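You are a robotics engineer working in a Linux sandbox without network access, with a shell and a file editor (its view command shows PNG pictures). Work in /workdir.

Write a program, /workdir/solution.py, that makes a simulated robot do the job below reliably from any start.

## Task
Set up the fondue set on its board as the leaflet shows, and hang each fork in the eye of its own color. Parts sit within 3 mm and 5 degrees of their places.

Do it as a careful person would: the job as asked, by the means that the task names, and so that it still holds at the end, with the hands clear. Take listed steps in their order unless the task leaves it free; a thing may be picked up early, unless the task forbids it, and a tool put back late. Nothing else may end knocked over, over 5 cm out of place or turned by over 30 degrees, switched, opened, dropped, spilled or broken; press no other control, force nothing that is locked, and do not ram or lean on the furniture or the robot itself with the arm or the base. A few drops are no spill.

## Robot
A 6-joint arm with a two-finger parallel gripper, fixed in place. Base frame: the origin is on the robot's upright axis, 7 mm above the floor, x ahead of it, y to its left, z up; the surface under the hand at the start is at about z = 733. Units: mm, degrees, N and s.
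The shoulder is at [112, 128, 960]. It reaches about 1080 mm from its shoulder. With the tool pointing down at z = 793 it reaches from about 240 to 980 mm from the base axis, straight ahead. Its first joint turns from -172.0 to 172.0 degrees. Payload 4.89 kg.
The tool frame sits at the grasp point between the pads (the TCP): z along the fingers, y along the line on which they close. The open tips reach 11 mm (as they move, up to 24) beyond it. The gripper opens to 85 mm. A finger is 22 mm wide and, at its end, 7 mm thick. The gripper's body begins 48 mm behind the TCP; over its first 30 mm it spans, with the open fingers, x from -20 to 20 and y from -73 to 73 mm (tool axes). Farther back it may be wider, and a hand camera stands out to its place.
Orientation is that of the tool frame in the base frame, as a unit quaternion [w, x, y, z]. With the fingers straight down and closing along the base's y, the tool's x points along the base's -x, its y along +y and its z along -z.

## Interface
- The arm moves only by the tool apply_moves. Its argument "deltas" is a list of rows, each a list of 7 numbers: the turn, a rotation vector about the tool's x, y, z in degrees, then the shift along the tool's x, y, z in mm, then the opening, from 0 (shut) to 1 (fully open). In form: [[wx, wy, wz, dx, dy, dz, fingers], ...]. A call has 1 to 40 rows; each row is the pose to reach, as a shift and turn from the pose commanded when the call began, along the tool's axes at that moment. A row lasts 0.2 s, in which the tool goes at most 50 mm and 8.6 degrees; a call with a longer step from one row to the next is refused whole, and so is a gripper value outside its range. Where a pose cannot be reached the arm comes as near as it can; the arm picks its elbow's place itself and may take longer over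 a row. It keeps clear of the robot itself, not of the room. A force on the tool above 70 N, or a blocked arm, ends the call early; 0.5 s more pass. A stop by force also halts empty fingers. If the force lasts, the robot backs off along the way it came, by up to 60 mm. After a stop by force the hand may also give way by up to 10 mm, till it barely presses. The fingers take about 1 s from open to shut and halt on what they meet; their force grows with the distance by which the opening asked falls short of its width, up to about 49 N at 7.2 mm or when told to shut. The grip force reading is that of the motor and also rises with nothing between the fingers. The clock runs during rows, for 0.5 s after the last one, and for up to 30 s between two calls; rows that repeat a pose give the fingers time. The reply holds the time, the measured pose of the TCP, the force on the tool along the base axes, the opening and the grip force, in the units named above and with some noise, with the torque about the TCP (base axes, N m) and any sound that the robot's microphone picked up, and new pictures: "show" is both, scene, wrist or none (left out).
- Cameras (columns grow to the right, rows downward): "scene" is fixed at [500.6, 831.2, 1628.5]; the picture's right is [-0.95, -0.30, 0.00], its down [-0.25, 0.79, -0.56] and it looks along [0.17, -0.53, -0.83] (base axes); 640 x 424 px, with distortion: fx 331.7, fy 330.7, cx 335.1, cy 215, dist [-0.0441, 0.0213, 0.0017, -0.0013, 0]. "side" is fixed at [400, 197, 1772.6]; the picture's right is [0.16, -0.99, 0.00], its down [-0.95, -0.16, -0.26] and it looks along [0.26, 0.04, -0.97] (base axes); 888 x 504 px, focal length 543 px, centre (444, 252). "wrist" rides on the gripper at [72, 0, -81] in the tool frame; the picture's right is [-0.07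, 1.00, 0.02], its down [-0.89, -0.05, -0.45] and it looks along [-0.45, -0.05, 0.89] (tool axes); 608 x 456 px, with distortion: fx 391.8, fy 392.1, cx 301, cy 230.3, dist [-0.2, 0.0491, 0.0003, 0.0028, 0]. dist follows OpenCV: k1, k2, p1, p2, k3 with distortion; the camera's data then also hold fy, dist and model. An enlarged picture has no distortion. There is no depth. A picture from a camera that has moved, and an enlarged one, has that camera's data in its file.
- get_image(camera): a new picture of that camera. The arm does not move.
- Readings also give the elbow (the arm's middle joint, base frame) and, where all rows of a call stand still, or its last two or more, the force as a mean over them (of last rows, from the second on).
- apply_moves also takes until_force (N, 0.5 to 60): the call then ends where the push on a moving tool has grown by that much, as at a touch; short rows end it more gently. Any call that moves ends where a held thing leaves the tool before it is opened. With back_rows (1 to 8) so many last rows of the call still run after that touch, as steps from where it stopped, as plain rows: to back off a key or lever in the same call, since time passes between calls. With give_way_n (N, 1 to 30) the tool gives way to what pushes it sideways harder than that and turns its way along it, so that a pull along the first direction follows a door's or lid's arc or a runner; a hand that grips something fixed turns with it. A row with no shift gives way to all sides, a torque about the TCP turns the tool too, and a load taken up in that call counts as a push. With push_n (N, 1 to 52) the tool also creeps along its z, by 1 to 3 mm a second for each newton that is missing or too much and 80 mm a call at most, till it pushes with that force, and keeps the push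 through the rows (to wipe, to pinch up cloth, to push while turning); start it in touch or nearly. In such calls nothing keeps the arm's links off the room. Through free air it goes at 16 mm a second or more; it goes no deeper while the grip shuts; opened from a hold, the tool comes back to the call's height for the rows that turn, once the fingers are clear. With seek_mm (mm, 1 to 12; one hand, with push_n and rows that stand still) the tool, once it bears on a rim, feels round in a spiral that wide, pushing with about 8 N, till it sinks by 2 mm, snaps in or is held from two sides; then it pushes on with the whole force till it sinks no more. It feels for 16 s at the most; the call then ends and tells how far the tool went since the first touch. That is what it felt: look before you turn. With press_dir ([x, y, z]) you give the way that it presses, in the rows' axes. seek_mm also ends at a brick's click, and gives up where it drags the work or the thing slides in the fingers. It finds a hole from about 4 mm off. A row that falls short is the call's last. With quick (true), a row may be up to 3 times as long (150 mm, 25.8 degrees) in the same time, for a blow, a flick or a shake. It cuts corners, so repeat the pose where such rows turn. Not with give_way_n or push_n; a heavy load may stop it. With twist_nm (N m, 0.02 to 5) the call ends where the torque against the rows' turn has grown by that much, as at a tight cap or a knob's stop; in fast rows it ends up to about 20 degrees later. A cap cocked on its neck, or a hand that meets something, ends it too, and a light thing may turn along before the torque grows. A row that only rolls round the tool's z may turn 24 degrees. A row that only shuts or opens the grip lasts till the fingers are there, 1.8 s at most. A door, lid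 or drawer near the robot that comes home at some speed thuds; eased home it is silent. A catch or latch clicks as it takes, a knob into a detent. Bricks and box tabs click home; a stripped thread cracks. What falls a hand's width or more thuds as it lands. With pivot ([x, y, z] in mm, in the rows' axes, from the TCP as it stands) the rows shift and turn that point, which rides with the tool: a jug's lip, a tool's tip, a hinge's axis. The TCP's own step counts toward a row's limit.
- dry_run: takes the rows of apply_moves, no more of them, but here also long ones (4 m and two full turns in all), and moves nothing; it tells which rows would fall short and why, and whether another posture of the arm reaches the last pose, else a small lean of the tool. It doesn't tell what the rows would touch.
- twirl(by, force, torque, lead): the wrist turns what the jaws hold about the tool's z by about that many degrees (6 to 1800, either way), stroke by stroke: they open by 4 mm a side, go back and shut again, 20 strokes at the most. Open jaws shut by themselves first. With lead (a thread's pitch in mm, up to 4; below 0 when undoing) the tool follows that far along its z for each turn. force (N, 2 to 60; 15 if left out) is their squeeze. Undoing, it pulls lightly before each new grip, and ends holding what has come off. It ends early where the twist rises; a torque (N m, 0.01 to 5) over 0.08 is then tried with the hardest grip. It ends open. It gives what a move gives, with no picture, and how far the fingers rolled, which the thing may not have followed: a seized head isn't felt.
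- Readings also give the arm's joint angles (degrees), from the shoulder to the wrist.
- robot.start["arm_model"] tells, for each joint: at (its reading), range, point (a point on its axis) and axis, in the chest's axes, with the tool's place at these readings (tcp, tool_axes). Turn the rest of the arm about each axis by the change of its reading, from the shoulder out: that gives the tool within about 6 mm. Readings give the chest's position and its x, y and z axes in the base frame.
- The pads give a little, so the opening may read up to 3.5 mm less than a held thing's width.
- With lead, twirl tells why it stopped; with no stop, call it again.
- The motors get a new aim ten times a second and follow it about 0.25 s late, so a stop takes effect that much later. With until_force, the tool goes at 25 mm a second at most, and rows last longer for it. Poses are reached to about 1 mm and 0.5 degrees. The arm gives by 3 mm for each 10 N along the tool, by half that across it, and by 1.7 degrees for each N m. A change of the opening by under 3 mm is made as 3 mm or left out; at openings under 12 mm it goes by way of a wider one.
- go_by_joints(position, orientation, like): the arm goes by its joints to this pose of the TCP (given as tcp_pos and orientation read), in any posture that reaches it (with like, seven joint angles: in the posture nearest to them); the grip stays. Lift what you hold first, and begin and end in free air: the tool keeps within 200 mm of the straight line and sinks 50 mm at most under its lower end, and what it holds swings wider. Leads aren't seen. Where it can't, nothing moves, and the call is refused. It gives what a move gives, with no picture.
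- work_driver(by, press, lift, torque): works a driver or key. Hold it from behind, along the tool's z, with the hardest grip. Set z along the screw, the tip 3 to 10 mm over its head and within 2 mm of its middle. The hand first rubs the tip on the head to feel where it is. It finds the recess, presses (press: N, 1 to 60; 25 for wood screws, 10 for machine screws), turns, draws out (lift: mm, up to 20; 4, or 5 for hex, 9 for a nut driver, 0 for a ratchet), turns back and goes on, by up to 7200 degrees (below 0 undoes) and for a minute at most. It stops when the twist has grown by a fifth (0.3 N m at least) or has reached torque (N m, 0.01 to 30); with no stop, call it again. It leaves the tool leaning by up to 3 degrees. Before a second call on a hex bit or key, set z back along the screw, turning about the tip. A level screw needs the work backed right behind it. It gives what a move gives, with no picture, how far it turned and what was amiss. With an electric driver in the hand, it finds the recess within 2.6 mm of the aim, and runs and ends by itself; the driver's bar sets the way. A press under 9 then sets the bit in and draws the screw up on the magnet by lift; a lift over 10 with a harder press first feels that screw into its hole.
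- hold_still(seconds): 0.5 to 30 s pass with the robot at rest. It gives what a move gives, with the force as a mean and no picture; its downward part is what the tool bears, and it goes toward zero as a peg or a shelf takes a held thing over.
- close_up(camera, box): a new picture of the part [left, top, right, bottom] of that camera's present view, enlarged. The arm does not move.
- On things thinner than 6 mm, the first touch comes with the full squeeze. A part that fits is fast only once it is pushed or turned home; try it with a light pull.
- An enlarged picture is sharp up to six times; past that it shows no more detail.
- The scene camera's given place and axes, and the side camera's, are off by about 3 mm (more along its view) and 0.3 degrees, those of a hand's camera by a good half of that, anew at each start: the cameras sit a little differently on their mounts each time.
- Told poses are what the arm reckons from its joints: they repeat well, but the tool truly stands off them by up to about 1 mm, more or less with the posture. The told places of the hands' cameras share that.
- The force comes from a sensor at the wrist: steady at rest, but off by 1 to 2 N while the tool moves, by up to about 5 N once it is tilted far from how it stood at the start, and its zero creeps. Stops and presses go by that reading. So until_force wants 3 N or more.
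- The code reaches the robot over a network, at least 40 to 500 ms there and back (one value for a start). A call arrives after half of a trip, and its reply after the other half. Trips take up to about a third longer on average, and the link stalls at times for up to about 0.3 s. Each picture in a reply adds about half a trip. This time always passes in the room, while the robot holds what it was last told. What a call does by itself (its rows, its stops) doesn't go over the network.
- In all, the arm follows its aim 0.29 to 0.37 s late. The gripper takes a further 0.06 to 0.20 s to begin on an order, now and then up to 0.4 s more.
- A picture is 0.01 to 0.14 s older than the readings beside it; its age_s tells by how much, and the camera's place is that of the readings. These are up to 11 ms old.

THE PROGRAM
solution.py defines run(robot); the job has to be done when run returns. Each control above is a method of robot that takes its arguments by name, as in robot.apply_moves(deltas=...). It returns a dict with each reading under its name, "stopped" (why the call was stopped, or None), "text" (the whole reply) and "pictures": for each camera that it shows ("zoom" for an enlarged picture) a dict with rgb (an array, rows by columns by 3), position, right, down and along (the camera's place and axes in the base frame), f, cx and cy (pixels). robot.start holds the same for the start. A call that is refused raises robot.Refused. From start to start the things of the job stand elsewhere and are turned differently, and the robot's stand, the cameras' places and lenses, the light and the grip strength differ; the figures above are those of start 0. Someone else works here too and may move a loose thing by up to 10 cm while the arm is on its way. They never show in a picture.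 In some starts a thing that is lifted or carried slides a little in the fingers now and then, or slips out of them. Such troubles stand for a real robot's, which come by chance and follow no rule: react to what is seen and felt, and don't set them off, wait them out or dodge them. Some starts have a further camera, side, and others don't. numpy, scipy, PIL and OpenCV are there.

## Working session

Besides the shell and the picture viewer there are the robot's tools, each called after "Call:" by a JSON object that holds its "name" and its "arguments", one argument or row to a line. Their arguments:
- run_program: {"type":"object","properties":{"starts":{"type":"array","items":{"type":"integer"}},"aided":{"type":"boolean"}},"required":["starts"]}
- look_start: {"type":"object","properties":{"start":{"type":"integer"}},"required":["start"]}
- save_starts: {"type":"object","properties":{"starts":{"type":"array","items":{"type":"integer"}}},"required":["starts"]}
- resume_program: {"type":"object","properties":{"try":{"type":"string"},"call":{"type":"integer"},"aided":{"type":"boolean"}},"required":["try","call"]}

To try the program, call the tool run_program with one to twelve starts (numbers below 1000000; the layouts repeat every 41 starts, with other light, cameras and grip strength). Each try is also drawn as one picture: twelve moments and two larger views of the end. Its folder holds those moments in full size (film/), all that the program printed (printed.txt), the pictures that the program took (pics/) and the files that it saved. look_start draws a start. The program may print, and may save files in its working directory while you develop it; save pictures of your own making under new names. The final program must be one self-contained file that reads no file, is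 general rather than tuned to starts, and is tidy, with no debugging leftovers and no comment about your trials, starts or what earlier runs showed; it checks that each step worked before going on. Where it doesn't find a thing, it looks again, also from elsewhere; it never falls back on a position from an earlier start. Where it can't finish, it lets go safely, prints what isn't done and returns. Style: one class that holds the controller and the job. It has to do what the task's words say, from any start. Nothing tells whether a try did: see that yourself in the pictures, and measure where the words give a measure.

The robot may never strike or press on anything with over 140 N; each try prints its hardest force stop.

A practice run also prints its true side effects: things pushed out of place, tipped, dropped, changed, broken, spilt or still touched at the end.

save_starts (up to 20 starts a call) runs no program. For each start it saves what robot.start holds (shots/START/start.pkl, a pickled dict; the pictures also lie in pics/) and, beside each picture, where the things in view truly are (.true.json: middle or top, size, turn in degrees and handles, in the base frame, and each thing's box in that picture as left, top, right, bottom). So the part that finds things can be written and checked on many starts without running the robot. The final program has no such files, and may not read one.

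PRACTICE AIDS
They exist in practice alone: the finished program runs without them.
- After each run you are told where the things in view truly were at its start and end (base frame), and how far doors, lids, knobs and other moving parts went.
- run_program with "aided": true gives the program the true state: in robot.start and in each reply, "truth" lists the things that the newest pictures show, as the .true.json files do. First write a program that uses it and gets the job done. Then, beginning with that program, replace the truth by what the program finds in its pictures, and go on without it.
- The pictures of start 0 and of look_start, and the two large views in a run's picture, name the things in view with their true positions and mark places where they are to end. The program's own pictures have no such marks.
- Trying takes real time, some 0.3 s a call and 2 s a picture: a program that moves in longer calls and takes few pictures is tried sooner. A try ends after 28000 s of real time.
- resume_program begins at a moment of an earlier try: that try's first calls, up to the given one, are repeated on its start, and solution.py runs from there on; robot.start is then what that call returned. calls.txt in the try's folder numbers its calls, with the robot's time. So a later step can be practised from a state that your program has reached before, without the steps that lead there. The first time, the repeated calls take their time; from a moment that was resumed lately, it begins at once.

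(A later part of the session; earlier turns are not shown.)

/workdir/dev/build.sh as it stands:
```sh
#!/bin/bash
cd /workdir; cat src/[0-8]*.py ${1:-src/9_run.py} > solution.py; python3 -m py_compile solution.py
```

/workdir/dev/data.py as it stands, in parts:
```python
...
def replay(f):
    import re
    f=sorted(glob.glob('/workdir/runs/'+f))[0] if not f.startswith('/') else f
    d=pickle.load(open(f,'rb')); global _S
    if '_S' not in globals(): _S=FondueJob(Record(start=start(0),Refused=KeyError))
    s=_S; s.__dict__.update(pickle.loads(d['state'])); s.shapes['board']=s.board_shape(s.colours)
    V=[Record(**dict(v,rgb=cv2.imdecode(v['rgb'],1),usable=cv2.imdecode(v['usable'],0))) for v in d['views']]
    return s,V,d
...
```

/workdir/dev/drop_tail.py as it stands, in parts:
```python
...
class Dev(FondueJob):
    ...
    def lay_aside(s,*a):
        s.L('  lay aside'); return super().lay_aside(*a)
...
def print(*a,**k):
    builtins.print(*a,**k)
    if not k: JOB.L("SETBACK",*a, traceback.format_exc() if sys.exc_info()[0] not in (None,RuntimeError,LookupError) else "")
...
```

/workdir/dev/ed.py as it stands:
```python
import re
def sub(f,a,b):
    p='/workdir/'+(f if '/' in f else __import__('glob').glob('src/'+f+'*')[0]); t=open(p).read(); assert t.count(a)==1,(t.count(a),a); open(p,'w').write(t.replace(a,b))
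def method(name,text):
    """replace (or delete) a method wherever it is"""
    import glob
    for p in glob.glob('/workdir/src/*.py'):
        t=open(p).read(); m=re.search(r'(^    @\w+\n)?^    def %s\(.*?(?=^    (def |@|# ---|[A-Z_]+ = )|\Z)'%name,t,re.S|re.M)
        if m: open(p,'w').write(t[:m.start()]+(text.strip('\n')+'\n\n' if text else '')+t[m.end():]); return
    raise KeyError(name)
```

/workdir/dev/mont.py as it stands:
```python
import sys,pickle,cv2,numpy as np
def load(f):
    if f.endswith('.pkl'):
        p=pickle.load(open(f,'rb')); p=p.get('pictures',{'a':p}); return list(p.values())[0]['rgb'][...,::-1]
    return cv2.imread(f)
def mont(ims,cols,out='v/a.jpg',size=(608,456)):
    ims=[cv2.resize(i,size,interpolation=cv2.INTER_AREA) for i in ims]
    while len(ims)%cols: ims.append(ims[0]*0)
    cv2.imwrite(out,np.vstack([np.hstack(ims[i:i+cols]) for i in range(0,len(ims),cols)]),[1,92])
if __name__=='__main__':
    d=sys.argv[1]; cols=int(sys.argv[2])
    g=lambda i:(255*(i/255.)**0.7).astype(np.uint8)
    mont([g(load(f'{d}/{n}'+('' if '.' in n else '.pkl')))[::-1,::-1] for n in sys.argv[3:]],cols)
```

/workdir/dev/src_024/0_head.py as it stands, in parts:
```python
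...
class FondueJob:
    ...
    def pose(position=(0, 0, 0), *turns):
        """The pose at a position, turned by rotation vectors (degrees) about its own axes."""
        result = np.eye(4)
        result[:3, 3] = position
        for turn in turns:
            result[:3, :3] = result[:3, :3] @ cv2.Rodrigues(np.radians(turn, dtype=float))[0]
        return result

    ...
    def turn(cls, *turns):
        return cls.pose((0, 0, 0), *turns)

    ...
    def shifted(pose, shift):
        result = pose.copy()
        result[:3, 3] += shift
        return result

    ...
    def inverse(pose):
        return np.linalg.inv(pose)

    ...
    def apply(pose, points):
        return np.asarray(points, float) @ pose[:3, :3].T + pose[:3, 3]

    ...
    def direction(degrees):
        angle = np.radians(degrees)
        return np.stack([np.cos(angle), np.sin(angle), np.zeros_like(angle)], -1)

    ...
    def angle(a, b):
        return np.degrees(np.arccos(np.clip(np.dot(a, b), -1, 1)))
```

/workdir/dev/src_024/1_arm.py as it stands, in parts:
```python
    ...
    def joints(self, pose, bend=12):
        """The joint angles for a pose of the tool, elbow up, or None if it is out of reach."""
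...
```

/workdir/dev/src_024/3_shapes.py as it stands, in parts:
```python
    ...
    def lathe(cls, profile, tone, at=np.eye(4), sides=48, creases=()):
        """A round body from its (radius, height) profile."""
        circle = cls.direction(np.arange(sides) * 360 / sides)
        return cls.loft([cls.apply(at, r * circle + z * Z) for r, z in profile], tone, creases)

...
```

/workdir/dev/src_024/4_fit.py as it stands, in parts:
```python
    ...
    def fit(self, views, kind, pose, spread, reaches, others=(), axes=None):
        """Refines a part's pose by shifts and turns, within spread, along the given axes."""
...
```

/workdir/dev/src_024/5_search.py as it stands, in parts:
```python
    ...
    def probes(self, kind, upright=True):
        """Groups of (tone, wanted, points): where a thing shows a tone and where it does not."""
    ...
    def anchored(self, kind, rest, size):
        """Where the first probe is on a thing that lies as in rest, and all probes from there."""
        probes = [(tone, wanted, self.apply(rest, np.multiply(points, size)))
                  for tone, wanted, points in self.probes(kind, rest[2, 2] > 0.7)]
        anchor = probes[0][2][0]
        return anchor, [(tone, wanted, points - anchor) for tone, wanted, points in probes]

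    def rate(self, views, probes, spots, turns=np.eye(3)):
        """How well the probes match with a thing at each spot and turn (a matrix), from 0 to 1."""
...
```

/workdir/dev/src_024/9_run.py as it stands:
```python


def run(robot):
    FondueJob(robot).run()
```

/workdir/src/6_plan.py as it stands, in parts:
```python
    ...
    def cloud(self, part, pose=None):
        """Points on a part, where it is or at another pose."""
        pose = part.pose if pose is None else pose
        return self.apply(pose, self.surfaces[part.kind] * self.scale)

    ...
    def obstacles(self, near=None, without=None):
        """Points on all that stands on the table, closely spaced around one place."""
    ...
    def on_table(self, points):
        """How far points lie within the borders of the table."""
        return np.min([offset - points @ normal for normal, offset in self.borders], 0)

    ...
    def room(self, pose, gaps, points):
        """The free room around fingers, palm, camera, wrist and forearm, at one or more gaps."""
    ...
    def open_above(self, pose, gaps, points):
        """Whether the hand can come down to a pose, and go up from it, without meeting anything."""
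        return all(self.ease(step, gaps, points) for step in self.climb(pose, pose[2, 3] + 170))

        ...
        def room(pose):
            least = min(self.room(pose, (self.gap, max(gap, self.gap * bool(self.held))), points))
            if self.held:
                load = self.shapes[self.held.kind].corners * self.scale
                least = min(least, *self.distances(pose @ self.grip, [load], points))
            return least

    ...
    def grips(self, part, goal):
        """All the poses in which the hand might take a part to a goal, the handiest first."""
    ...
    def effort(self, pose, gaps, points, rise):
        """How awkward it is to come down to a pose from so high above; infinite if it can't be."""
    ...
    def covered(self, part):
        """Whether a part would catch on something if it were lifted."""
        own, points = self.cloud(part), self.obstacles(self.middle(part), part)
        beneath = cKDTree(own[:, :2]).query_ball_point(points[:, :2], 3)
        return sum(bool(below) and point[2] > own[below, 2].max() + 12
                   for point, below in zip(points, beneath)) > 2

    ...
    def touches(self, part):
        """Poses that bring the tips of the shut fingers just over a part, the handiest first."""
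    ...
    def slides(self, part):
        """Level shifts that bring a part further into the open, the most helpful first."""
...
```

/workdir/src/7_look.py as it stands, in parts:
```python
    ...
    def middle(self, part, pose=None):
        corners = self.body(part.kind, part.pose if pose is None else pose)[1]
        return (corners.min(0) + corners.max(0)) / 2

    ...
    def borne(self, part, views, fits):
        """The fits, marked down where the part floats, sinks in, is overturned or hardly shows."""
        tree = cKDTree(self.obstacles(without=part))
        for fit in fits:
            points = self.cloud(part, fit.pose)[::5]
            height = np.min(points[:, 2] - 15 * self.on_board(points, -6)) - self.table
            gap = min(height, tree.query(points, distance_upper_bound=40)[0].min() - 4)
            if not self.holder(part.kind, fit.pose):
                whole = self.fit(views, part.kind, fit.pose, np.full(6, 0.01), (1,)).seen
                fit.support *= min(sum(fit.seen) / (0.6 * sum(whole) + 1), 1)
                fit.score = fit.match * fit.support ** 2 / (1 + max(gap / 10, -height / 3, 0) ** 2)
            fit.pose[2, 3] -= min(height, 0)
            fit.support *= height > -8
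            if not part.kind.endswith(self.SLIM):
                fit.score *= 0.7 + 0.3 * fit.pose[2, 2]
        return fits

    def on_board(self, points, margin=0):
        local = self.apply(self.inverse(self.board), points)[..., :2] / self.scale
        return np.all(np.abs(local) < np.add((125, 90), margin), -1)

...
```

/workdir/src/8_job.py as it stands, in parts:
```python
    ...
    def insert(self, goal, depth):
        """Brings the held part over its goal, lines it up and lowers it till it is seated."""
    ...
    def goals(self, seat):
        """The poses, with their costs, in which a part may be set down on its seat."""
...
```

View /workdir/runs/028_start26/366_find_lid.jpg

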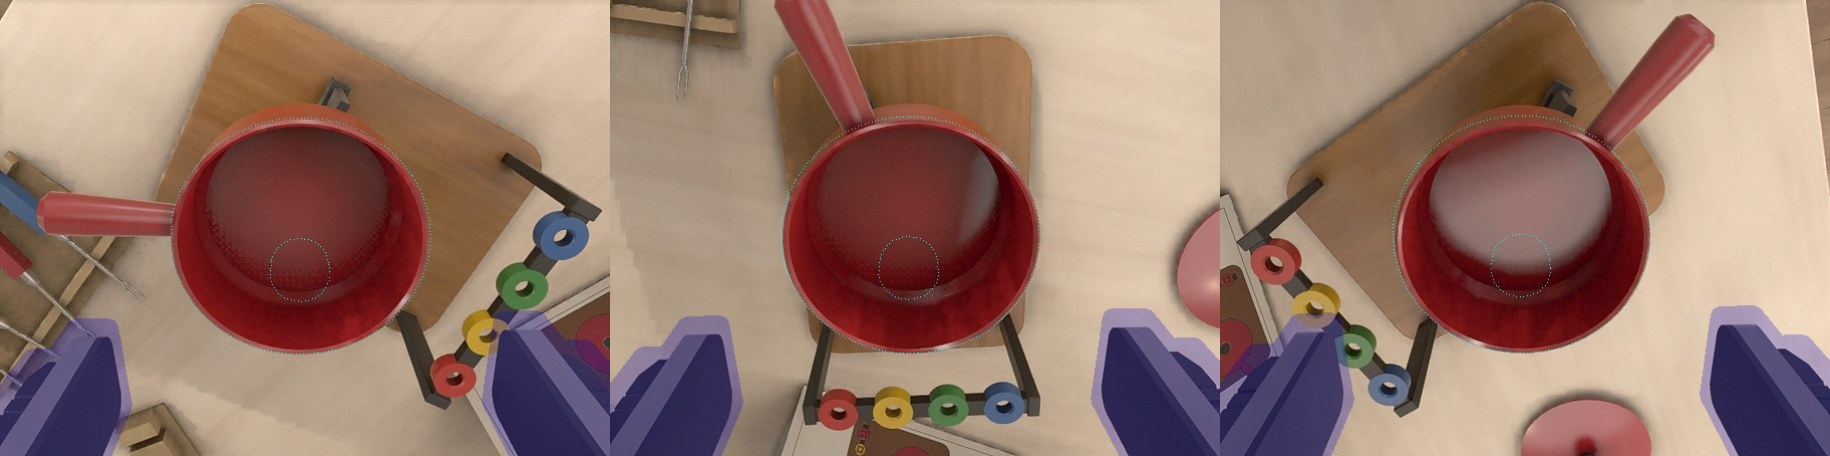

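View /workdir/runs/028_start3/251_find_leg.jpg

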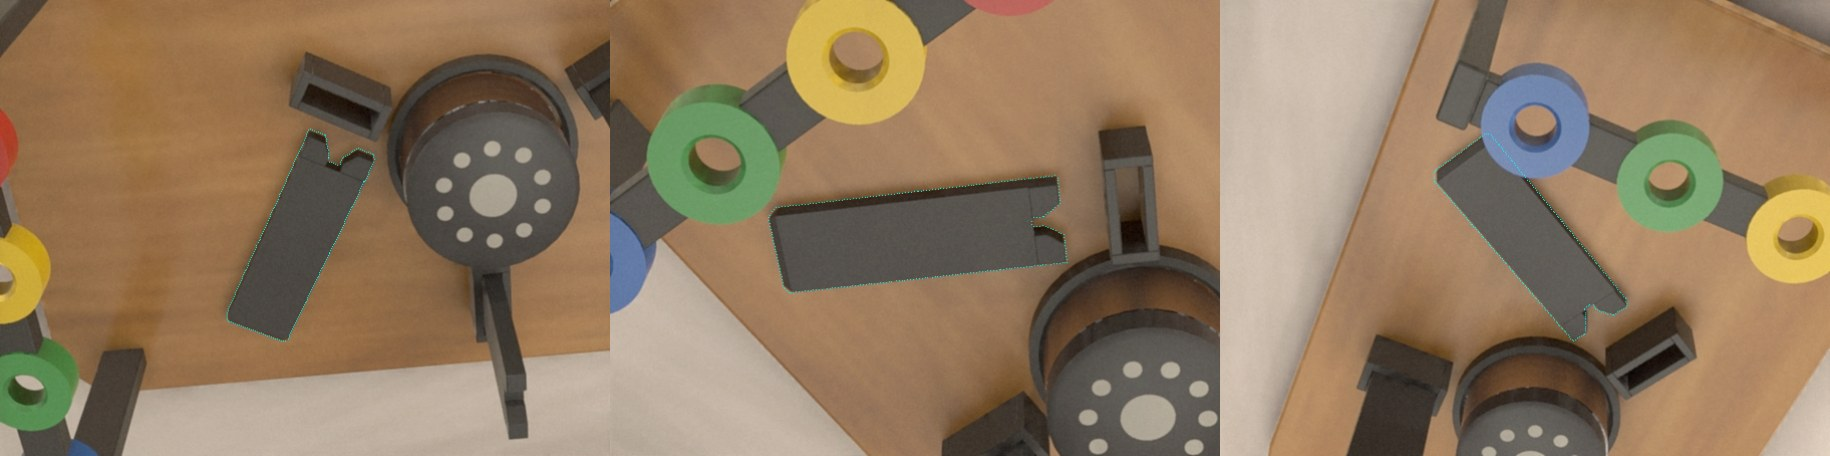

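```bash
cd /workdir && grep -n "DROP leg" -B2 -A3 runs/028_start8/log.txt | cut -c1-200; cat src/3_shapes.py src/5_search.py
```

```text
41-#173 t445 c57   plan leg cost 0/1 tilt 0 gap 36
42-#183 t470 c58   take [90.8] err[0.8 0.1 0.4] tilt 0.0/0 yaw 65/65 gap 22.4/22.4 [-0.1  0.5 -0.3]
43:#185 t476 c58 DROP leg 10 24 from [601.6 -70.9 876.5]
44-#185 t476 c58 SETBACK leg: it has slipped out of the fingers 
45-#190 t489 c58   track [84] False
46-#202 t528 c71 FIND leg err[-0.4  0.3  1.2] tilt 86.6/87 yaw -65/115
    # ------------------------------------------------------------------ shapes

    HUES = {"red": (358, 24, 0.22), "yellow": (46, 17, 0.42), "green": (125, 55, 0.27),
            "blue": (222, 40, 0.2), "wood": (24, 22, 0.3)}  # hue, its spread, least saturation
    SHADES = {"black": (0.55, 0.38), "dark": (0.75, 0.5),
              "light": (0.55, 0.8)}                         # brightness of no and of full match
    TONES = (None, "dark", "steel", "vivid", *HUES)

    @classmethod
    def loft(cls, rings, tone, creases=()):
        """A surface of quads through rings of corners; creases are rings that show as lines."""
        count, around = np.shape(rings)[:2]
        index = np.arange(count * around).reshape(count, around)
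        onward = np.roll(index, -1, 1)
        faces = np.stack([index[:-1], onward[:-1], onward[1:], index[1:]], -1).reshape(-1, 4)
        level = np.stack([index[1:-1], onward[1:-1], index[1:-1], index[:-2]], -1).reshape(-1, 4)
        upright = np.stack([onward[:-1], onward[1:], index[:-1], onward[:-1]], -1).reshape(-1, 4)
        return Record(corners=np.reshape(rings, (-1, 3)), faces=faces, edges=np.r_[level, upright],
                      tones=np.full(len(faces), cls.TONES.index(tone)),
                      creases=np.r_[np.isin(level[:, 0] // around, creases),
                                    np.zeros(len(upright), bool)])

    @classmethod
    def lathe(cls, profile, tone, at=np.eye(4), sides=48, creases=()):
        """A round body from its (radius, height) profile."""
        circle = cls.direction(np.arange(sides) * 360 / sides)
        return cls.loft([cls.apply(at, r * circle + z * Z) for r, z in profile], tone, creases)

    @classmethod
    def block(cls, profile, tone, at=np.eye(4)):
        """A square body from its (half length, half width, height) profile."""
        square = np.array([(1, 1, 1), (-1, 1, 1), (-1, -1, 1), (1, -1, 1)])
        profile = [(0, 0, profile[0][2]), *profile, (0, 0, profile[-1][2])]
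        return cls.loft([cls.apply(at, square * ring) for ring in profile], tone)

    @staticmethod
    def joined(*pieces):
        corners = np.cumsum([0] + [len(piece.corners) for piece in pieces])
        faces = np.cumsum([0] + [len(piece.faces) for piece in pieces])
        return Record(
            corners=np.concatenate([piece.corners for piece in pieces]),
            faces=np.concatenate([piece.faces + c for piece, c in zip(pieces, corners)]),
            edges=np.concatenate([piece.edges + (c, c, f, f)
                                  for piece, c, f in zip(pieces, corners, faces)]),
            tones=np.concatenate([piece.tones for piece in pieces]),
            creases=np.concatenate([piece.creases for piece in pieces]))

    COLOURS = ("blue", "green", "yellow", "red")
    SEAT = np.array([-40.0, 0, 0])          # the burner's axis, on the board
    SOCKETS = (90, 210, 330)                # directions of the legs' sockets from that axis
    EYES = [np.array([98.0, y, 116]) for y in (54, 18, -18, -54)]

    @classmethod
    def socket(cls, angle, height):
        return cls.pose(cls.SEAT + 52 * cls.direction(angle) + height * Z, angle * Z)

    @classmethod
    def board_shape(cls, eye_colours):
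        seat = [(29, 16), (32, 16), (32, 22.3), (28.8, 22.3), (27.75, 20.8), (27.75, 16), (29, 16)]
        eye = [(8, -10), (13, -10), (13, 0), (6.5, 0), (5.2, -1.3), (5.2, -10), (8, -10)]
        return cls.joined(
            cls.lathe(seat, "dark", cls.pose(cls.SEAT)),
            *(cls.block([(15.35, 6.38, z) for z in (16, 26, 36)], "dark", cls.socket(angle, 0))
              for angle in cls.SOCKETS),
            *(cls.lathe(eye, colour, cls.pose(place), 24)
              for colour, place in zip(eye_colours, cls.EYES)),
            *(cls.block([(7.8, 3.8, z) for z in range(16, 117, 20)], "dark", cls.pose((98, y, 0)))
              for y in (-73, 73)))

    @classmethod
    def fork_shape(cls, colour):
        """A fork with its handle up; the origin is at the handle's shoulder."""
        shaft = [(0, -71), (1.45, -71), (1.45, -15), (4, -7), (4, 0), (0, 0)]
        tine = [(0, -93), (0.5, -93), (0.8, -76), (0, -76)]
        return cls.joined(
            cls.block([(6.5, 6.5, 0), (6.5, 6.5, 27), (6.5, 6.5, 54), (4.5, 4.5, 57)], colour),
            cls.lathe(shaft, "steel", sides=12),
            *(cls.lathe(tine, "steel", cls.pose(x * X), 6) for x in (-2.6, 2.6)))

    @classmethod
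    def leg_shape(cls):
        horn = [[(12, 2.9, z), (x, 2.9, z), (x, -2.9, z), (12, -2.9, z)]
                for x, z in ((2.8, 71.5), (2.8, 75), (6.2, 80))] + [[(9, 0, 80)] * 4]
        plate = [(11, 2, 0)] + [(12, 2.9, z) for z in np.linspace(1.5, 71.5, 8)]
        return cls.joined(cls.block(plate, "dark"), cls.loft(horn, "dark"),
                          cls.loft(np.multiply(horn, (-1, -1, 1)), "dark"))

    @classmethod
    def pads_shape(cls):
        """The rubber faces of the open fingers, in the tool's frame."""
        profile = [(half, 0.65, z) for half, z in ((11.2, -26.4), (11.2, -9), (11.2, 8.5),
                                                   (10.3, 10.6), (8.2, 11.45))]
        return cls.joined(*(cls.block(profile, "dark", cls.pose(y * Y)) for y in (43.65, -43.65)))

    @classmethod
    def all_shapes(cls):
        cup = [(0, 0), (25, 0), (27, 2), (27, 28), (25.2, 28), (24, 26.8), (24, 3), (0, 3)]
        cover = [(0, 0), (21.8, 0), (23.3, 3), (23.3, 7), (27, 7), (27, 15.5), (25.5, 17),
                 (7.5, 17)]
        spot = [(0, 17), (7.5, 17), (7.5, 17.1), (0, 17.1)]
        ring = [(52, 0), (53, 0), (54, 1.5), (54, 16), (51.2, 16), (50, 14.5), (50, 1.5), (51, 0),
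                (52, 0)]
        bowl = [(0, 0), (47, 0), (49.3, 5), (55, 5), (60, 14), (60.5, 60.5), (59.6, 62),
                (57.7, 62), (56.5, 60), (56, 12), (0, 10)]
        handle = cls.lathe([(0, 0), (7.8, 0), (10.5, 61.3), (7, 65), (0, 65)], "red",
                           cls.pose((60, 0, 44), 82 * Y), 16)
        lid = [(0, 0), (54, 0), (56.3, 7), (62, 7), (62, 9.5), (30, 15.5), (0, 17)]
        knob = [(0, 17), (7, 17), (7, 22.5), (12.9, 26.5), (12.9, 36.5), (10, 39), (0, 39)]
        sheet = cls.turn(60 * X)
        return {
            "board": cls.board_shape(["vivid"] * 4),
            "leaflet": cls.joined(
                cls.block([(46, 33, 0), (46, 33, 0.1)], "dark", sheet @ cls.pose((103, 48, 0))),
                cls.lathe([(0, 0), (18, 0), (18, 0.1), (0, 0.1)], "red",
                          sheet @ cls.pose((-106, 72, 0)), 16)),
            "cup": cls.lathe(cup, "steel", creases=(3, 5)),
            "cover": cls.joined(cls.lathe(cover, "dark"), cls.lathe(spot, "steel", sides=24)),
            "ring": cls.lathe(ring, "dark"),
            "pot": cls.joined(cls.lathe(bowl, "red", creases=(5,)), handle),
            "handle": handle,
            "lid": cls.joined(cls.lathe(lid, "red"), cls.lathe(knob, "dark", sides=24)),
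            "leg": cls.leg_shape(),
            "pads": cls.pads_shape(),
            "slot": cls.joined(*(cls.block([(18, 5, 0), (18, 5, 17)], "wood", cls.pose(y * Y))
                                 for y in (-8.5, 8.5))),
            **{f"{colour} fork": cls.fork_shape(colour) for colour in cls.COLOURS}}

    # ------------------------------------------------------------------ finding things in views

    def probes(self, kind, upright=True):
        """Groups of (tone, wanted, points): where a thing shows a tone and where it does not."""
        def circle(radius, height, count=12):
            return radius * self.direction(np.arange(count) * 360 / count + 15) + height * Z

        grid = self.box_corners
        if kind.endswith("fork"):
            colour = kind.split()[0]
            return [(colour, True, grid((0, -3, 3), (0,), (28, 5, 16, 40, 51))),
                    (colour, False, grid((-16, 16), (0,), (10, 28, 46))),
                    (colour, False, grid((0,), (0,), (-10, -14))),
                    (colour, False, grid((0,), (0,), (66, 70))),
                    ("edge", True, grid((0,), (0,), range(-70, -15, 9)))]
        if kind == "leg" and not upright:
            return [("dark", True, grid((0, -9, 9), (0,), (68, 56, 44))),
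                    ("dark", True, grid((0, -9, 9), (0,), (4, 16, 28))),
                    ("dark", False, grid((-19, 19), (0,), (8, 40, 72))),
                    ("dark", False, grid((0, -9, 9), (0,), (-7, 87)))]
        if kind == "eyes":
            return [(colour, wanted, eye + circle(radius, 0, 8))
                    for wanted, radius in ((True, 9.5), (False, 22))
                    for colour, eye in zip(self.colours, self.EYES)]
        if kind == "leaflet":
            def sheet(*spots):
                return [(u, v * 0.5, v * 0.866) for u, v in spots]
            return [("red", True, sheet((88, 60), (88, 34), (77, 48), (102, 48))),
                    ("red", True, sheet((-107, 72), (-54, 146), (43, 152))),
                    ("wood", True, sheet((123, 68), (123, 28), (67, 74), (-162, 212), (-96, 24))),
                    ("light", True, sheet((25, 56), (175, 48), (-25, 48), (-167, 48), (167, 80),
                                          (40, 18), (163, 24), (-15, 160), (-150, 162)))]
        return {
            "board": [("wood", True, grid((10, -105, 50), (0, -70, 70), (16,))),
                      ("wood", False, np.r_[grid((-90, 0, 90), (-115, 115), (0,)),
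                                            grid((-150, 150), (-50, 50), (0,))]),
                      ("vivid", True, [eye + x * X for eye in self.EYES for x in (-8, 8)]),
                      ("dark", True, [self.SEAT + r * self.direction(angle) + 28 * Z
                                      for angle in self.SOCKETS for r in (44, 52, 60)])],
            "cup": [("edge", True, circle(25.5, 28, 20)), ("edge", False, circle(52, 16)),
                    ("black", False, circle(21, 22)), ("vivid", False, circle(18, 22))],
            "cover": [("dark", True, circle(23, 17)), ("light", True, circle(3, 17, 4)),
                      ("dark", False, circle(36, 12))],
            "ring": [("dark", True, circle(52, 8, 20)), ("dark", False, circle(36, 8)),
                     ("dark", False, circle(68, 8))],
            "pot": [("red", True, circle(56, 55)), ("red", False, circle(84, 50)),
                    ("red", True, grid((80, 95, 108, 118), (0,), (50,))),
                    ("red", False, grid((100, 115), (-22, 22), (50,)))],
            "lid": [("dark", True, circle(5, 33, 4)), ("red", True, circle(55, 10)),
                    ("red", False, circle(70, 9))],
            "leg": [("black", True, grid((0, -9, 9), (0,), (66, 52))),
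                    ("dark", True, grid((0, -9, 9), (0,), (38, 24))),
                    ("black", False, grid((-20, 20), (0,), (50, 75))),
                    ("black", False, grid((-6, 6), (-12, 12), (78,))),
                    ("black", False, grid((-9, 9), (0,), (92,)))]}[kind]

    def anchored(self, kind, rest, size):
        """Where the first probe is on a thing that lies as in rest, and all probes from there."""
        probes = [(tone, wanted, self.apply(rest, np.multiply(points, size)))
                  for tone, wanted, points in self.probes(kind, rest[2, 2] > 0.7)]
        anchor = probes[0][2][0]
        return anchor, [(tone, wanted, points - anchor) for tone, wanted, points in probes]

    def rate(self, views, probes, spots, turns=np.eye(3)):
        """How well the probes match with a thing at each spot and turn (a matrix), from 0 to 1."""
        scores = np.ones(len(spots))
        for tone, wanted, points in probes:
            live = scores > 0.1
            turned = points @ (turns if turns.ndim == 2 else turns[live]).swapaxes(-1, -2)
            places = spots[live, None] + turned
            hits = seen = 0
            for view in views:
                pixels = self.project(view, places)
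                usable = self.sample(view.usable, pixels)
                match = self.sample(self.tone_map(view, tone), pixels)
                hits = hits + ((match if wanted else 1 - match) * usable).sum(1)
                seen = seen + usable.sum(1)
            scores[live] *= hits / np.maximum(seen, 0.7 * len(points))
            scores[~live] = 0
        return scores

    def showing(self, views, tone, spots, least):
        """The spots at which the views show a tone."""
        probes = [(tone, True, np.zeros((1, 3)))]
        return np.concatenate([some[self.rate(views, probes, some) > least]
                               for some in np.array_split(spots, len(spots) // 50000 + 1)])

    @staticmethod
    def matrices(turns):
        return Rotation.from_rotvec(turns, degrees=True).as_matrix()

    def scan(self, views, kind, rest, centre, radius, size=None):
        """The likeliest poses, with their scores, of a thing that lies on the table as in rest."""
        grid = {"board": 8, "leaflet": 10, "pot": 6, "lid": 5, "cup": 2}.get(kind, 3)
        stride = 360 if kind in self.ROUND else 4 if kind in ("board", "eyes", "leaflet") else 10
        anchor, probes = self.anchored(kind, rest, size or self.scale)
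        steps = np.arange(-radius, radius + grid, grid)
        spots = np.meshgrid(centre[0] + steps, centre[1] + steps, self.table + anchor[2])
        spots = np.stack(spots, -1).reshape(-1, 3)
        spots = spots[np.abs(np.hypot(*(spots - self.arm.base)[:, :2].T) - 750) < 470]
        if size is None:
            spots = spots[(np.hypot(*(spots - centre)[:, :2].T) < radius) & ~self.off_limits(spots)]
        spots = self.showing(views, probes[0][0], spots, 0.4)
        turns = np.arange(0, 360, stride)
        table = np.array([self.rate(views, probes, spots, self.matrices(a * Z)) for a in turns])
        scores, turns = table.max(0), turns[table.argmax(0)]
        around = self.box_corners(*[np.linspace(-1, 1, 7)] * 3)
        found = []
        count, apart = (18, 9) if kind == "leg" and rest[2, 2] > 0.7 else (6, 12 + 3 * grid)
        if kind == "cup":                       # its probes also answer to other things
            count += radius // 35
        while len(found) < count and len(spots) and scores.max() > 0.1:
            best = scores.argmax()
            near = spots[best] + around * (grid, grid, 0)
            swung = turns[best] * Z + around * (0, 0, stride % 360)
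            fine = self.rate(views, probes, near, self.matrices(swung))
            weights = (fine / fine.max()) ** 20
            pose = self.pose(np.average(near, 0, weights), np.average(swung, 0, weights))
            found.append((fine.max(), pose @ self.pose(-anchor) @ rest))
            scores[np.linalg.norm(spots - spots[best], axis=1) < apart] = 0
        return sorted(found, key=lambda item: -item[0])

    def rummage(self, views, kind, centre, radius):
        """The likeliest poses, with their scores, of a part at any height and slant."""
        slim = kind.endswith(self.SLIM)
        rest = self.turn(90 * slim * X)
        anchor, probes = self.anchored(kind, rest, self.scale)
        spots = self.random.uniform((-radius, -radius, 0), (radius, radius, 200),
                                    (20 * radius ** 2, 3))
        spots += (*centre[:2], self.table)
        spots = spots[(np.hypot(*(spots - centre)[:, :2].T) < radius) & ~self.off_limits(spots)]
        spots = self.showing(views, probes[0][0], spots, 0.55)
        if not len(spots):
            return []
        spots = self.random.choice(spots, 60000)
        turns = (self.matrices(self.random.uniform(0, 360, spots.shape) * Z)
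                 @ self.matrices(self.random.standard_t(2, spots.shape) * (25, 20, 0)))
        best = np.argsort(-self.rate(views, probes, spots, turns))[:300]
        spots, turns = spots[best], turns[best]
        for spread in np.geomspace(5, 0.7, 10):
            moves = self.random.normal(0, spread, (2, 30, 3)) * (np.arange(30) > 0)[:, None]
            spots = (spots[:, None] + moves[0]).reshape(-1, 3)
            turns = (turns[:, None] @ self.matrices(2.5 * moves[1])).reshape(-1, 3, 3)
            scores = self.rate(views, probes, spots, turns)
            best = np.arange(0, len(spots), 30) + scores.reshape(-1, 30).argmax(1)
            spots, turns, scores = spots[best], turns[best], scores[best]
        middles, found = spots - turns @ anchor, []
        while len(found) < 8 and scores.max() > 0.15:
            best = scores.argmax()
            pose = self.pose(middles[best])
            pose[:3, :3] = turns[best]
            found.append((0.85 * scores[best], pose @ rest))
            scores[np.linalg.norm(middles - middles[best], axis=1) < 7] = 0
        return found

    def veiled(self, view, kind, bodies):
        """The view as the probes of a kind see it when they make little of the known bodies."""
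        labels, maps = self.paint(view, view.pose, bodies), {}
        width = int(3 * view.lens[0, 0] / abs(view.pose[2, 3] - self.table)) | 1
        for tone, _, _ in self.probes(kind):
            shade = {"black": "dark", "light": "steel"}.get(tone, tone)
            alike = labels > 0 if tone == "edge" else labels == self.TONES.index(shade)
            veil = cv2.dilate(alike.astype(np.float32), np.ones((width, width)))
            maps[tone] = self.tone_map(view, tone) * (1 - 0.6 * veil)
        return Record(**{**vars(view), "maps": maps})

    def detect(self, views, kind, spots, spread, others):
        """Fits of a kind of part to likely spots, given as (score, pose), each with a new score."""
        found = []
        for score, pose in spots:
            fit = self.fit(views, kind, pose, spread, (6, 4, 3, 2, 1),
                           others + self.holder(kind, pose),
                           self.pose(pose[:3, 3], self.heading(pose[:3, 0]) * Z))
            fit.match, fit.score = score, score * fit.support ** 2
            found.append(fit)
        return found

    def holder(self, kind, pose):
        """The slot of the rack, which hides the foot of a leg that stands in it."""
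        racked = kind == "leg" and pose[2, 2] > 0.9 and 3 < pose[2, 3] - self.table < 8
        return [self.body("slot", pose)] if racked else []

    def off_limits(self, points):
        """Which points lie off the table or behind the leaflet."""
        off = self.on_table(points) < -40 if self.borders else np.zeros(len(points), bool)
        if self.leaflet:
            x, y, _ = self.apply(self.inverse(self.leaflet.pose), points).T
            off |= (y > 0) & (np.abs(x) < 200 * self.leaflet.size + 0.3 * y) | (y < -520)
        return off

    def fit_sized(self, views, kind, pose, size, spread, reaches, trim=(0, 0)):
        """Fits a thing's place, heading and size; with trim, also the camera's place and aim."""
        shape = self.shapes[kind]

        def unpack(values):
            return (pose @ self.pose(values[:3], values[3] * Z), size + values[4],
                    self.pose(values[5:8], values[8:]))

        def model(values):
            place, scale, change = unpack(values)
            return self.apply(place, shape.corners * scale), [view.pose @ change for view in views]

        spread = np.r_[spread, np.repeat(trim, 3)]
        result = self.adjust(views, shape, model, spread, reaches)
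        result.pose, result.size, result.trim = unpack(result.values)
        return result

    def spot_leaflet(self, views):
        found = [(score, size, pose) for size in (0.96, 1.01, 1.06, 1.11)
                 for score, pose in self.scan(views, "leaflet", np.eye(4), self.board[:3, 3], 450,
                                              size)[:1] if score > 0.25]
        fits = [(score, self.fit_sized(views, "leaflet", pose, size, (15, 15, 0, 5, 0.06),
                                       (10, 6, 4, 2))) for score, size, pose in found]
        return max(fits, key=lambda item: item[0] * item[1].support, default=(0, None))[1]

    def spot_board(self, view, centre, radius):
        fits = [self.fit_sized([view], "board", pose, self.scale, (8, 8, 2, 4, 0.02),
                               (10, 6, 4, 2, 1.5))
                for _, pose in self.scan([view], "board", np.eye(4), centre, radius)[:3]]
        return max((fit for fit in fits if fit.support > 0.6), key=lambda fit: fit.support,
                   default=None)

    def read_eyes(self, views):
        """The colours of the eyes, in the order of EYES."""
        ring = 9.5 * self.direction(np.arange(0, 360, 30))

        def match(eye, colour):
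            points = self.apply(self.board, (eye + ring) * self.scale)
            return sum(self.sample(self.tone_map(view, colour), self.project(view, points)).mean()
                       for view in views)

        return max(itertools.permutations(self.COLOURS),
                   key=lambda order: sum(map(match, self.EYES, order)))
```

```bash
cd /workdir && export OMP_NUM_THREADS=1 OPENBLAS_NUM_THREADS=1 && sed -n '/def tone_map/,/^    def [a-z]/p' src/2_cam.py src/4_fit.py | head -40; sed -n '/    def fit(/,$p' src/4_fit.py; dev/build.sh dev/off_tail.py; cat > dev/t20.py <<'EOF'
from data import *
knob = [(0, 17), (7, 17), (7, 22.5), (12.9, 26.5), (12.9, 36.5), (10, 39), (0, 39)]
for r in sorted(glob.glob('/workdir/runs/02[0-8]_*')):
  for f in sorted(glob.glob(r+'/*find_lid.pkl'))[:4]:
    n=int(f.split('/')[-1].split('_')[0])
    nxt=[g for g in sorted(glob.glob(r+'/*take_lid.pkl')) if 0<int(g.split('/')[-1].split('_')[0])-n<16]
    if not nxt: continue
    s,_,_=replay(nxt[0]); P=[p for p in s.parts if p.kind=='lid'][0].pose.copy()
    s,V,d=replay(f); V=V[-2:]
    s.shapes['knob']=s.lathe(knob,'dark',sides=24)
    c=5*s.direction(np.arange(4)*90+15)+33*Z
    pts=s.apply(P,c*s.scale)
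    sc=[s.rate(V,[(t,w,pts)],np.zeros((1,3)))[0] for t,w in (('dark',True),('vivid',False),('red',False))]
    k=s.fit(V,'knob',P,np.full(6,.3),(1.5,1))
    print(f[14:],np.array(sc),'knob %.2f'%k.support)
EOF
cd dev; python3 t20.py
```

```text
    def tone_map(self, view, tone):
        """How well each pixel of a view matches a tone, from 0 to 1."""
        if tone not in view.maps:
            smooth = cv2.GaussianBlur(view.rgb.astype(np.float32), (0, 0), 0.8)
            hue, saturation, value = cv2.split(cv2.cvtColor(smooth, cv2.COLOR_RGB2HSV))
            level = max(float(np.percentile(value[::4, ::4], 65)), 40)
            if tone == "rgb":
                result = smooth / level
            elif tone == "vivid":
                result = np.max([self.tone_map(view, colour) for colour in self.COLOURS], 0)
            elif tone == "edge":
                slope = np.linalg.norm(np.gradient(smooth / level, axis=(0, 1)), axis=(0, 3))
                width = int(2 * view.lens[0, 0] / abs(view.pose[2, 3] - self.table)) | 1
                result = np.clip(cv2.dilate(slope, np.ones((width, width))) / 0.05 - 0.3, 0, 1)
            elif tone in self.SHADES:
                if tone == "dark":              # on wood, the parts stand out by being dull
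                    value = value * (1 + saturation)
                    level = max(float(np.percentile(value[::4, ::4], 65)), 40)
                around = cv2.blur(cv2.dilate(cv2.blur(value, (5, 5)), np.ones((61, 61))), (61, 61))
                share = value / np.clip(around, 0.6 * level, 1.1 * level)
                none, full = self.SHADES[tone]
                result = (np.clip((share - none) / (full - none), 0, 1)
                          * np.clip((0.55 - saturation) / 0.2, 0, 1))
            else:
                middle, width, least = self.HUES[tone]
                result = (np.clip(3 - 3 * np.abs(self.wrapped(hue - middle)) / width, 0, 1)
                          * np.clip((saturation - least) / 0.15, 0, 1)
                          * np.clip((value * saturation / level - 0.08) / 0.08, 0, 1))
            view.maps[tone] = result.astype(np.float32)
        return view.maps[tone]

    def paint(self, view, camera, bodies):
    def fit(self, views, kind, pose, spread, reaches, others=(), axes=None):
        """Refines a part's pose by shifts and turns, within spread, along the given axes."""
        if axes is None:
            axes = self.pose(pose[:3, 3])
        local = self.inverse(axes) @ pose

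        def moved(values):
            return axes @ self.pose(values[:3], values[3:]) @ local

        def model(values):
            return self.body(kind, moved(values))[1], [view.pose for view in views]

        result = self.adjust(views, self.shapes[kind], model, spread, reaches, others)
        result.pose = moved(result.values)
        return result

020_start12/227_find_lid.pkl [1. 1. 1.] knob 0.78
020_start13/259_find_lid.pkl [1. 1. 1.] knob 0.97
020_start15/216_find_lid.pkl [1. 1. 1.] knob 0.90
020_start17/220_find_lid.pkl [1. 1. 1.] knob 0.95
020_start18/306_find_lid.pkl [1. 1. 1.] knob 0.94
020_start19/225_find_lid.pkl [1. 1. 1.] knob 0.97
020_start22/251_find_lid.pkl [1. 1. 1.] knob 0.95
020_start22/283_find_lid.pkl [1. 1. 1.] knob 1.00
020_start23/259_find_lid.pkl [1. 1. 1.] knob 0.95
020_start3/243_find_lid.pkl [1. 1. 1.] knob 0.94
020_start3/313_find_lid.pkl [1. 1. 1.] knob 0.78
020_start3/589_find_lid.pkl [1. 1. 1.] knob 0.86
020_start6/227_find_lid.pkl [1. 1. 1.] knob 0.85
020_start6/263_find_lid.pkl [1. 1. 1.] knob 0.77
022_start16/308_find_lid.pkl [1. 1. 1.] knob 0.97
022_start16/312_find_lid.pkl [1. 1. 1.] knob 0.89
022_start20/348_find_lid.pkl [1. 1. 1.] knob 0.94
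023_start12/230_find_lid.pkl [1. 1. 1.] knob 0.87
023_start14/222_find_lid.pkl [1. 1. 1.] knob 0.92
023_start21/226_find_lid.pkl [1. 1. 1.] knob 0.86
023_start21/259_find_lid.pkl [1. 1. 1.] knob 0.91
023_start25/226_find_lid.pkl [1. 1. 1.] knob 0.83
023_start26/225_find_lid.pkl [1. 1. 1.] knob 0.90
023_start27/257_find_lid.pkl [1. 1. 1.] knob 0.93
023_start29/246_find_lid.pkl [1. 1. 1.] knob 0.95
023_start30/242_find_lid.pkl [1. 1. 1.] knob 0.87
023_start33/250_find_lid.pkl [1. 1. 1.] knob 0.87
024_start11/269_find_lid.pkl [1. 1. 1.] knob 0.97
024_start2/275_find_lid.pkl [1. 1. 1.] knob 0.94
024_start34/263_find_lid.pkl [1. 1. 1.] knob 0.97
024_start35/235_find_lid.pkl [1. 1. 1.] knob 0.93
024_start36/222_find_lid.pkl [1. 1. 1.] knob 0.90
024_start37/253_find_lid.pkl [1. 1. 1.] knob 0.92
024_start38/384_find_lid.pkl [1. 1. 1.] knob 0.97
024_start39/270_find_lid.pkl [1. 1. 1.] knob 0.99
024_start5/226_find_lid.pkl [1. 1. 1.] knob 0.92
025_start10/302_find_lid.pkl [1. 1. 1.] knob 0.97
025_start24/434_find_lid.pkl [1. 1. 1.] knob 0.72
025_start28/460_find_lid.pkl [1. 1. 1.] knob 0.86
025_start28/493_find_lid.pkl [1. 1. 1.] knob 0.89
025_start31/595_find_lid.pkl [1. 1. 1.] knob 0.94
025_start32/430_find_lid.pkl [1. 1. 1.] knob 0.91
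025_start7/327_find_lid.pkl [1. 1. 1.] knob 1.00
025_start7/357_find_lid.pkl [1. 1. 1.] knob 0.98
025_start9/573_find_lid.pkl [1. 1. 1.] knob 0.93
028_start24/340_find_lid.pkl [1. 1. 1.] knob 0.76
028_start24/384_find_lid.pkl [1. 1. 1.] knob 0.90
028_start26/321_find_lid.pkl [1. 1. 1.] knob 0.92
028_start26/366_find_lid.pkl [0.   0.09 0.09] knob 0.05
028_start31/418_find_lid.pkl [1. 1. 1.] knob 0.96
028_start31/451_find_lid.pkl [1. 1. 1.] knob 0.99
028_start34/392_find_lid.pkl [1. 1. 1.] knob 0.91
028_start34/434_find_lid.pkl [1. 1. 1.] knob 0.98
028_start8/346_find_lid.pkl [1. 1. 1.] knob 0.88
```

```bash
cd /workdir && export OMP_NUM_THREADS=1 OPENBLAS_NUM_THREADS=1 && python3 - <<'EOF'
import sys; sys.path.insert(0,'dev')
from ed import *
sub('7','''            fit.pose[2, 3] -= min(height, 0)
            fit.support *= height > -8
''','''            anchor, probes = self.anchored(part.kind, fit.pose, self.scale)
            fit.support *= height > -8 and self.rate(views, probes[:1], anchor[None])[0] > 0.1
            fit.pose[2, 3] -= min(height, 0)
''')
EOF
dev/build.sh dev/off_tail.py; cat > dev/t20.py <<'EOF'
from data import *
import collections
s,V,d=replay('028_start3/263_find_leg.pkl')
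part=[p for p in s.parts if p.fallen and not p.placed][0]; print(s.leeway, s.inverse(s.board)@part.pose, s.covered(part))
here=s.obstacles(s.middle(part)); C=collections.Counter(); best=[]
for g in s.grips(part,s.turn(90*X)):
    a=s.joints(g.pick)
    if a is None: C['reach']+=1; continue
    r=np.array(list(s.room(g.pick,g.gap,here))); m=r-.8*np.array(s.MARGINS); C[tuple(np.where(m<0)[0].tolist())]+=1; best.append((np.minimum(m,0).sum(),r,g,a))
print(C.most_common(12))
for m,r,g,a in sorted(best,key=lambda b:-b[0])[:12]: print('%.1f'%m,r,'gap %.0f tilt %.0f'%(g.gap,s.angle(g.pick[:3,2],-Z)),a,s.open_above(g.pick,(g.width,g.gap),s.obstacles(without=part)))
print(len(s.slides(part)),s.slides(part)[:3],len(s.touches(part)))
EOF
cd dev; python3 t20.py
```

```text
10 [[ 0.87 -0.   -0.49 44.25]
 [-0.49 -0.   -0.87 61.57]
 [ 0.    1.   -0.   18.38]
 [ 0.    0.    0.    1.  ]] False
[('reach', 1406), ((6, 7), 234), ((0, 2, 4, 6), 227), ((1, 3, 5, 7), 227), ((0, 6), 186), ((1, 7), 180), ((7,), 169), ((6,), 165), ((0, 6, 7), 128), ((1, 6, 7), 128), ((1, 7, 8, 9, 10), 109), ((0, 6, 8, 9, 10), 109)]
-0.8 [  2.     0.98   9.42   0.    17.87   2.87  12.99   7.84  26.3    7.75  27.4  210.69 202.69 175.42 257.41] gap 81 tilt 0 [ 10.42  67.3   39.87 107.17  90.02 149.87] True
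-0.8 [  1.71   2.     0.     9.66   2.03  19.9    6.95  17.21  31.22   5.53  34.62 212.89 210.28 164.17 254.02] gap 81 tilt 5 [ 11.1   71.47  30.18  97.29  92.48 -29.35] True
-0.8 [  2.     1.71   9.66   0.    19.9    2.03  17.21   6.95  31.22  12.67  34.62 212.89 210.28 164.17 254.02] gap 81 tilt 5 [ 11.1   71.47  30.18  97.29  92.48 150.65] True
-0.8 [  2.     0.98  10.48   0.    17.87   3.93  12.99   8.9   26.3    7.75  27.93 211.76 203.76 176.73 258.29] gap 81 tilt 0 [ 10.42  67.23  39.84 107.07  90.02 149.87] True
-0.8 [  1.85   2.     0.    10.74   3.14  19.43   8.02  16.57  30.69   6.53  35.73 213.64 211.34 165.63 255.17] gap 81 tilt 5 [ 11.09  71.28  30.42  97.34  92.48 -29.37] True
-0.8 [  2.     1.85  10.74   0.    19.43   3.14  16.57   8.02  30.69  12.93  35.73 213.64 211.34 165.63 255.17] gap 81 tilt 5 [ 11.09  71.28  30.42  97.34  92.48 150.63] True
-0.8 [  1.85   2.     0.    10.9    1.98  20.78   6.82  19.18  25.59   9.8   29.8  200.31 217.04 153.51 245.41] gap 81 tilt 10 [ 11.71  77.7   16.38  85.3   94.83 -28.47] True
-0.8 [  2.     1.85  10.9    0.    20.78   1.98  19.18   6.82  25.59   9.06  29.8  200.31 217.04 153.51 245.41] gap 81 tilt 10 [ 11.71  77.7   16.38  85.3   94.83 151.53] True
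-1.2 [  0.     1.12   4.69   0.79  13.38   3.31   3.49   1.23  29.39  29.66  36.84 185.23 177.23 204.04 257.62] gap 28 tilt 18 [  14.41   58.17   62.72  136.44   99.14 -116.07] False
-1.2 [  1.12   0.     0.79   4.69   3.31  13.38   1.23   3.49  29.39  29.75  36.84 185.23 177.23 204.04 257.62] gap 28 tilt 18 [ 14.41  58.17  62.72 136.44  99.14  63.93] False
-1.4 [  0.     2.02   4.73   6.04  14.07   1.98   3.49   1.03  28.9   32.83  36.73 175.82 167.82 198.06 250.02] gap 28 tilt 22 [  15.3    58.7    63.23  139.53  103.89 -115.65] False
-1.4 [  2.02   0.     6.04   4.73   1.98  14.07   1.03   3.49  28.9   32.13  36.73 175.82 167.82 198.06 250.02] gap 28 tilt 22 [ 15.3   58.7   63.23 139.53 103.89  64.35] False
0 [] 452
```

```bash
cd /workdir && export OMP_NUM_THREADS=1 OPENBLAS_NUM_THREADS=1 && cp src/6_plan.py /tmp/6_old.py && python3 - <<'EOF'
import sys; sys.path.insert(0,'dev')
from ed import *
method('slides','''
    def slides(self, part):
        """Level shifts after which there are more ways to grip a part, the most helpful first."""
        own, middle = self.cloud(part), self.middle(part)
        points, tree = self.obstacles(middle, part), cKDTree(own)
        points = points[points[:, 2] > own[:, 2].min() + 3]
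        grips = self.grips(part, part.pose)

        def contacts(shift):
            return np.sum(tree.query(points - shift, distance_upper_bound=3)[0] < 3)

        def ways(shift):
            return sum(self.effort(self.shifted(grip.pick, shift), grip.gap, points, 0) < np.inf
                       for grip in self.random.choice(grips[:len(grips) // 2], 300))

        merits, at_first = [], contacts(0)
        for direction in self.direction(np.arange(0, 360, 20)):
            for length in range(5, 96, 5):
                shift = length * direction
                if (contacts(shift) > at_first + 2
                        or self.on_table(middle + shift) < min(self.on_table(middle), 60)
                        or self.on_board(middle, -10) and not self.on_board(middle + shift, -10)):
                    break
                if length % 15 == 5:
                    merits.append((ways(shift) / (100 + length), shift))
        return [shift for merit, shift in sorted(merits, key=lambda item: -item[0]) if merit]
''')
EOF
dev/build.sh dev/off_tail.py; grep -l "  drag" runs/*/log.txt; grep -B7 "  drag" runs/025_start{8,24}/log.txt | grep "FIND\|drag" | cut -c1-150; cat > dev/t20.py <<'EOF'
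from data import *
for f in sys.argv[1:]:
    s,V,d=replay(f)
    part=[p for p in s.parts if p.kind==d['kind'] and not p.placed and p.pose is not None]; part=sorted(part,key=lambda p:not p.fallen)[0]
    t=time.time(); S=s.slides(part); print(f,len(S),S[:4],'%.0fs'%(time.time()-t))
    seat=[x for x in s.seats if x.kind==part.kind and not x.done][0]; P=part.pose
    points=s.obstacles(s.middle(part),part); T=s.touches(part)[:60]; ok=None
    for shift,touch in itertools.product(S,T):
        shares = np.linspace(0, 1, int(np.linalg.norm(shift) / 4) + 2)
        way = [s.shifted(touch, share * shift) for share in shares]
        if (all(s.effort(pose, 0, points, s.HOVER) < np.inf for pose in way[::-2]) and s.open_above(touch, 0, points) and s.open_above(way[-1], 0, points)): ok=shift; break
    print('drag by',ok,'%.0fs'%(time.time()-t))
    if ok is not None:
        part.pose=s.shifted(P,ok); part.fallen=True
        s.take=lambda p,g: print('  take total',g.total); s.put_down=lambda p:None; s.grip=np.eye(4)
        print('  aside',s.lay_aside(part,s.goals(seat),55))
EOF
cd dev; python3 t20.py 028_start3/263_find_leg.pkl
```

```text
runs/022_start11/log.txt
runs/022_start14/log.txt
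runs/022_start16/log.txt
runs/022_start20/log.txt
runs/024_start38/log.txt
runs/025_start24/log.txt
runs/025_start28/log.txt
runs/025_start31/log.txt
runs/025_start32/log.txt
runs/025_start7/log.txt
runs/025_start8/log.txt
runs/025_start9/log.txt
runs/028_start3/log.txt
runs/028_start8/log.txt
runs/025_start8/log.txt-#230 t714 c170 FIND leg err[-0.5  0.1  0.2] tilt 101.8/102 yaw -113/-112
runs/025_start8/log.txt:#236 t764 c198   drag True [ 0. 20.  0.]
runs/025_start8/log.txt-#242 t780 c206 FIND leg err[0.1 0.2 0.4] tilt 89.9/90 yaw -111/-111
runs/025_start8/log.txt:#248 t832 c290   drag True [-67.6  18.1   0. ]
runs/025_start24/log.txt-#579 t1518 c380 FIND green fork err[-0.3 -0.7  1.1] tilt 90.6/90 yaw 157/157
runs/025_start24/log.txt-#589 t1544 c385 FIND green fork err[-0.3 -0.9  1.8] tilt 90.5/90 yaw 156/157
runs/025_start24/log.txt:#595 t1595 c467   drag True [-86.6 -50.    0. ]
028_start3/263_find_leg.pkl 8 [array([-18.79,  -6.84,   0.  ]), array([18.79, -6.84,  0.  ]), array([  6.08, -34.47,   0.  ]), array([ -3.47, -19.7 ,   0.  ])] 22s
drag by [-18.79  -6.84   0.  ] 34s
  take total 123.71271372656315
  aside True
```

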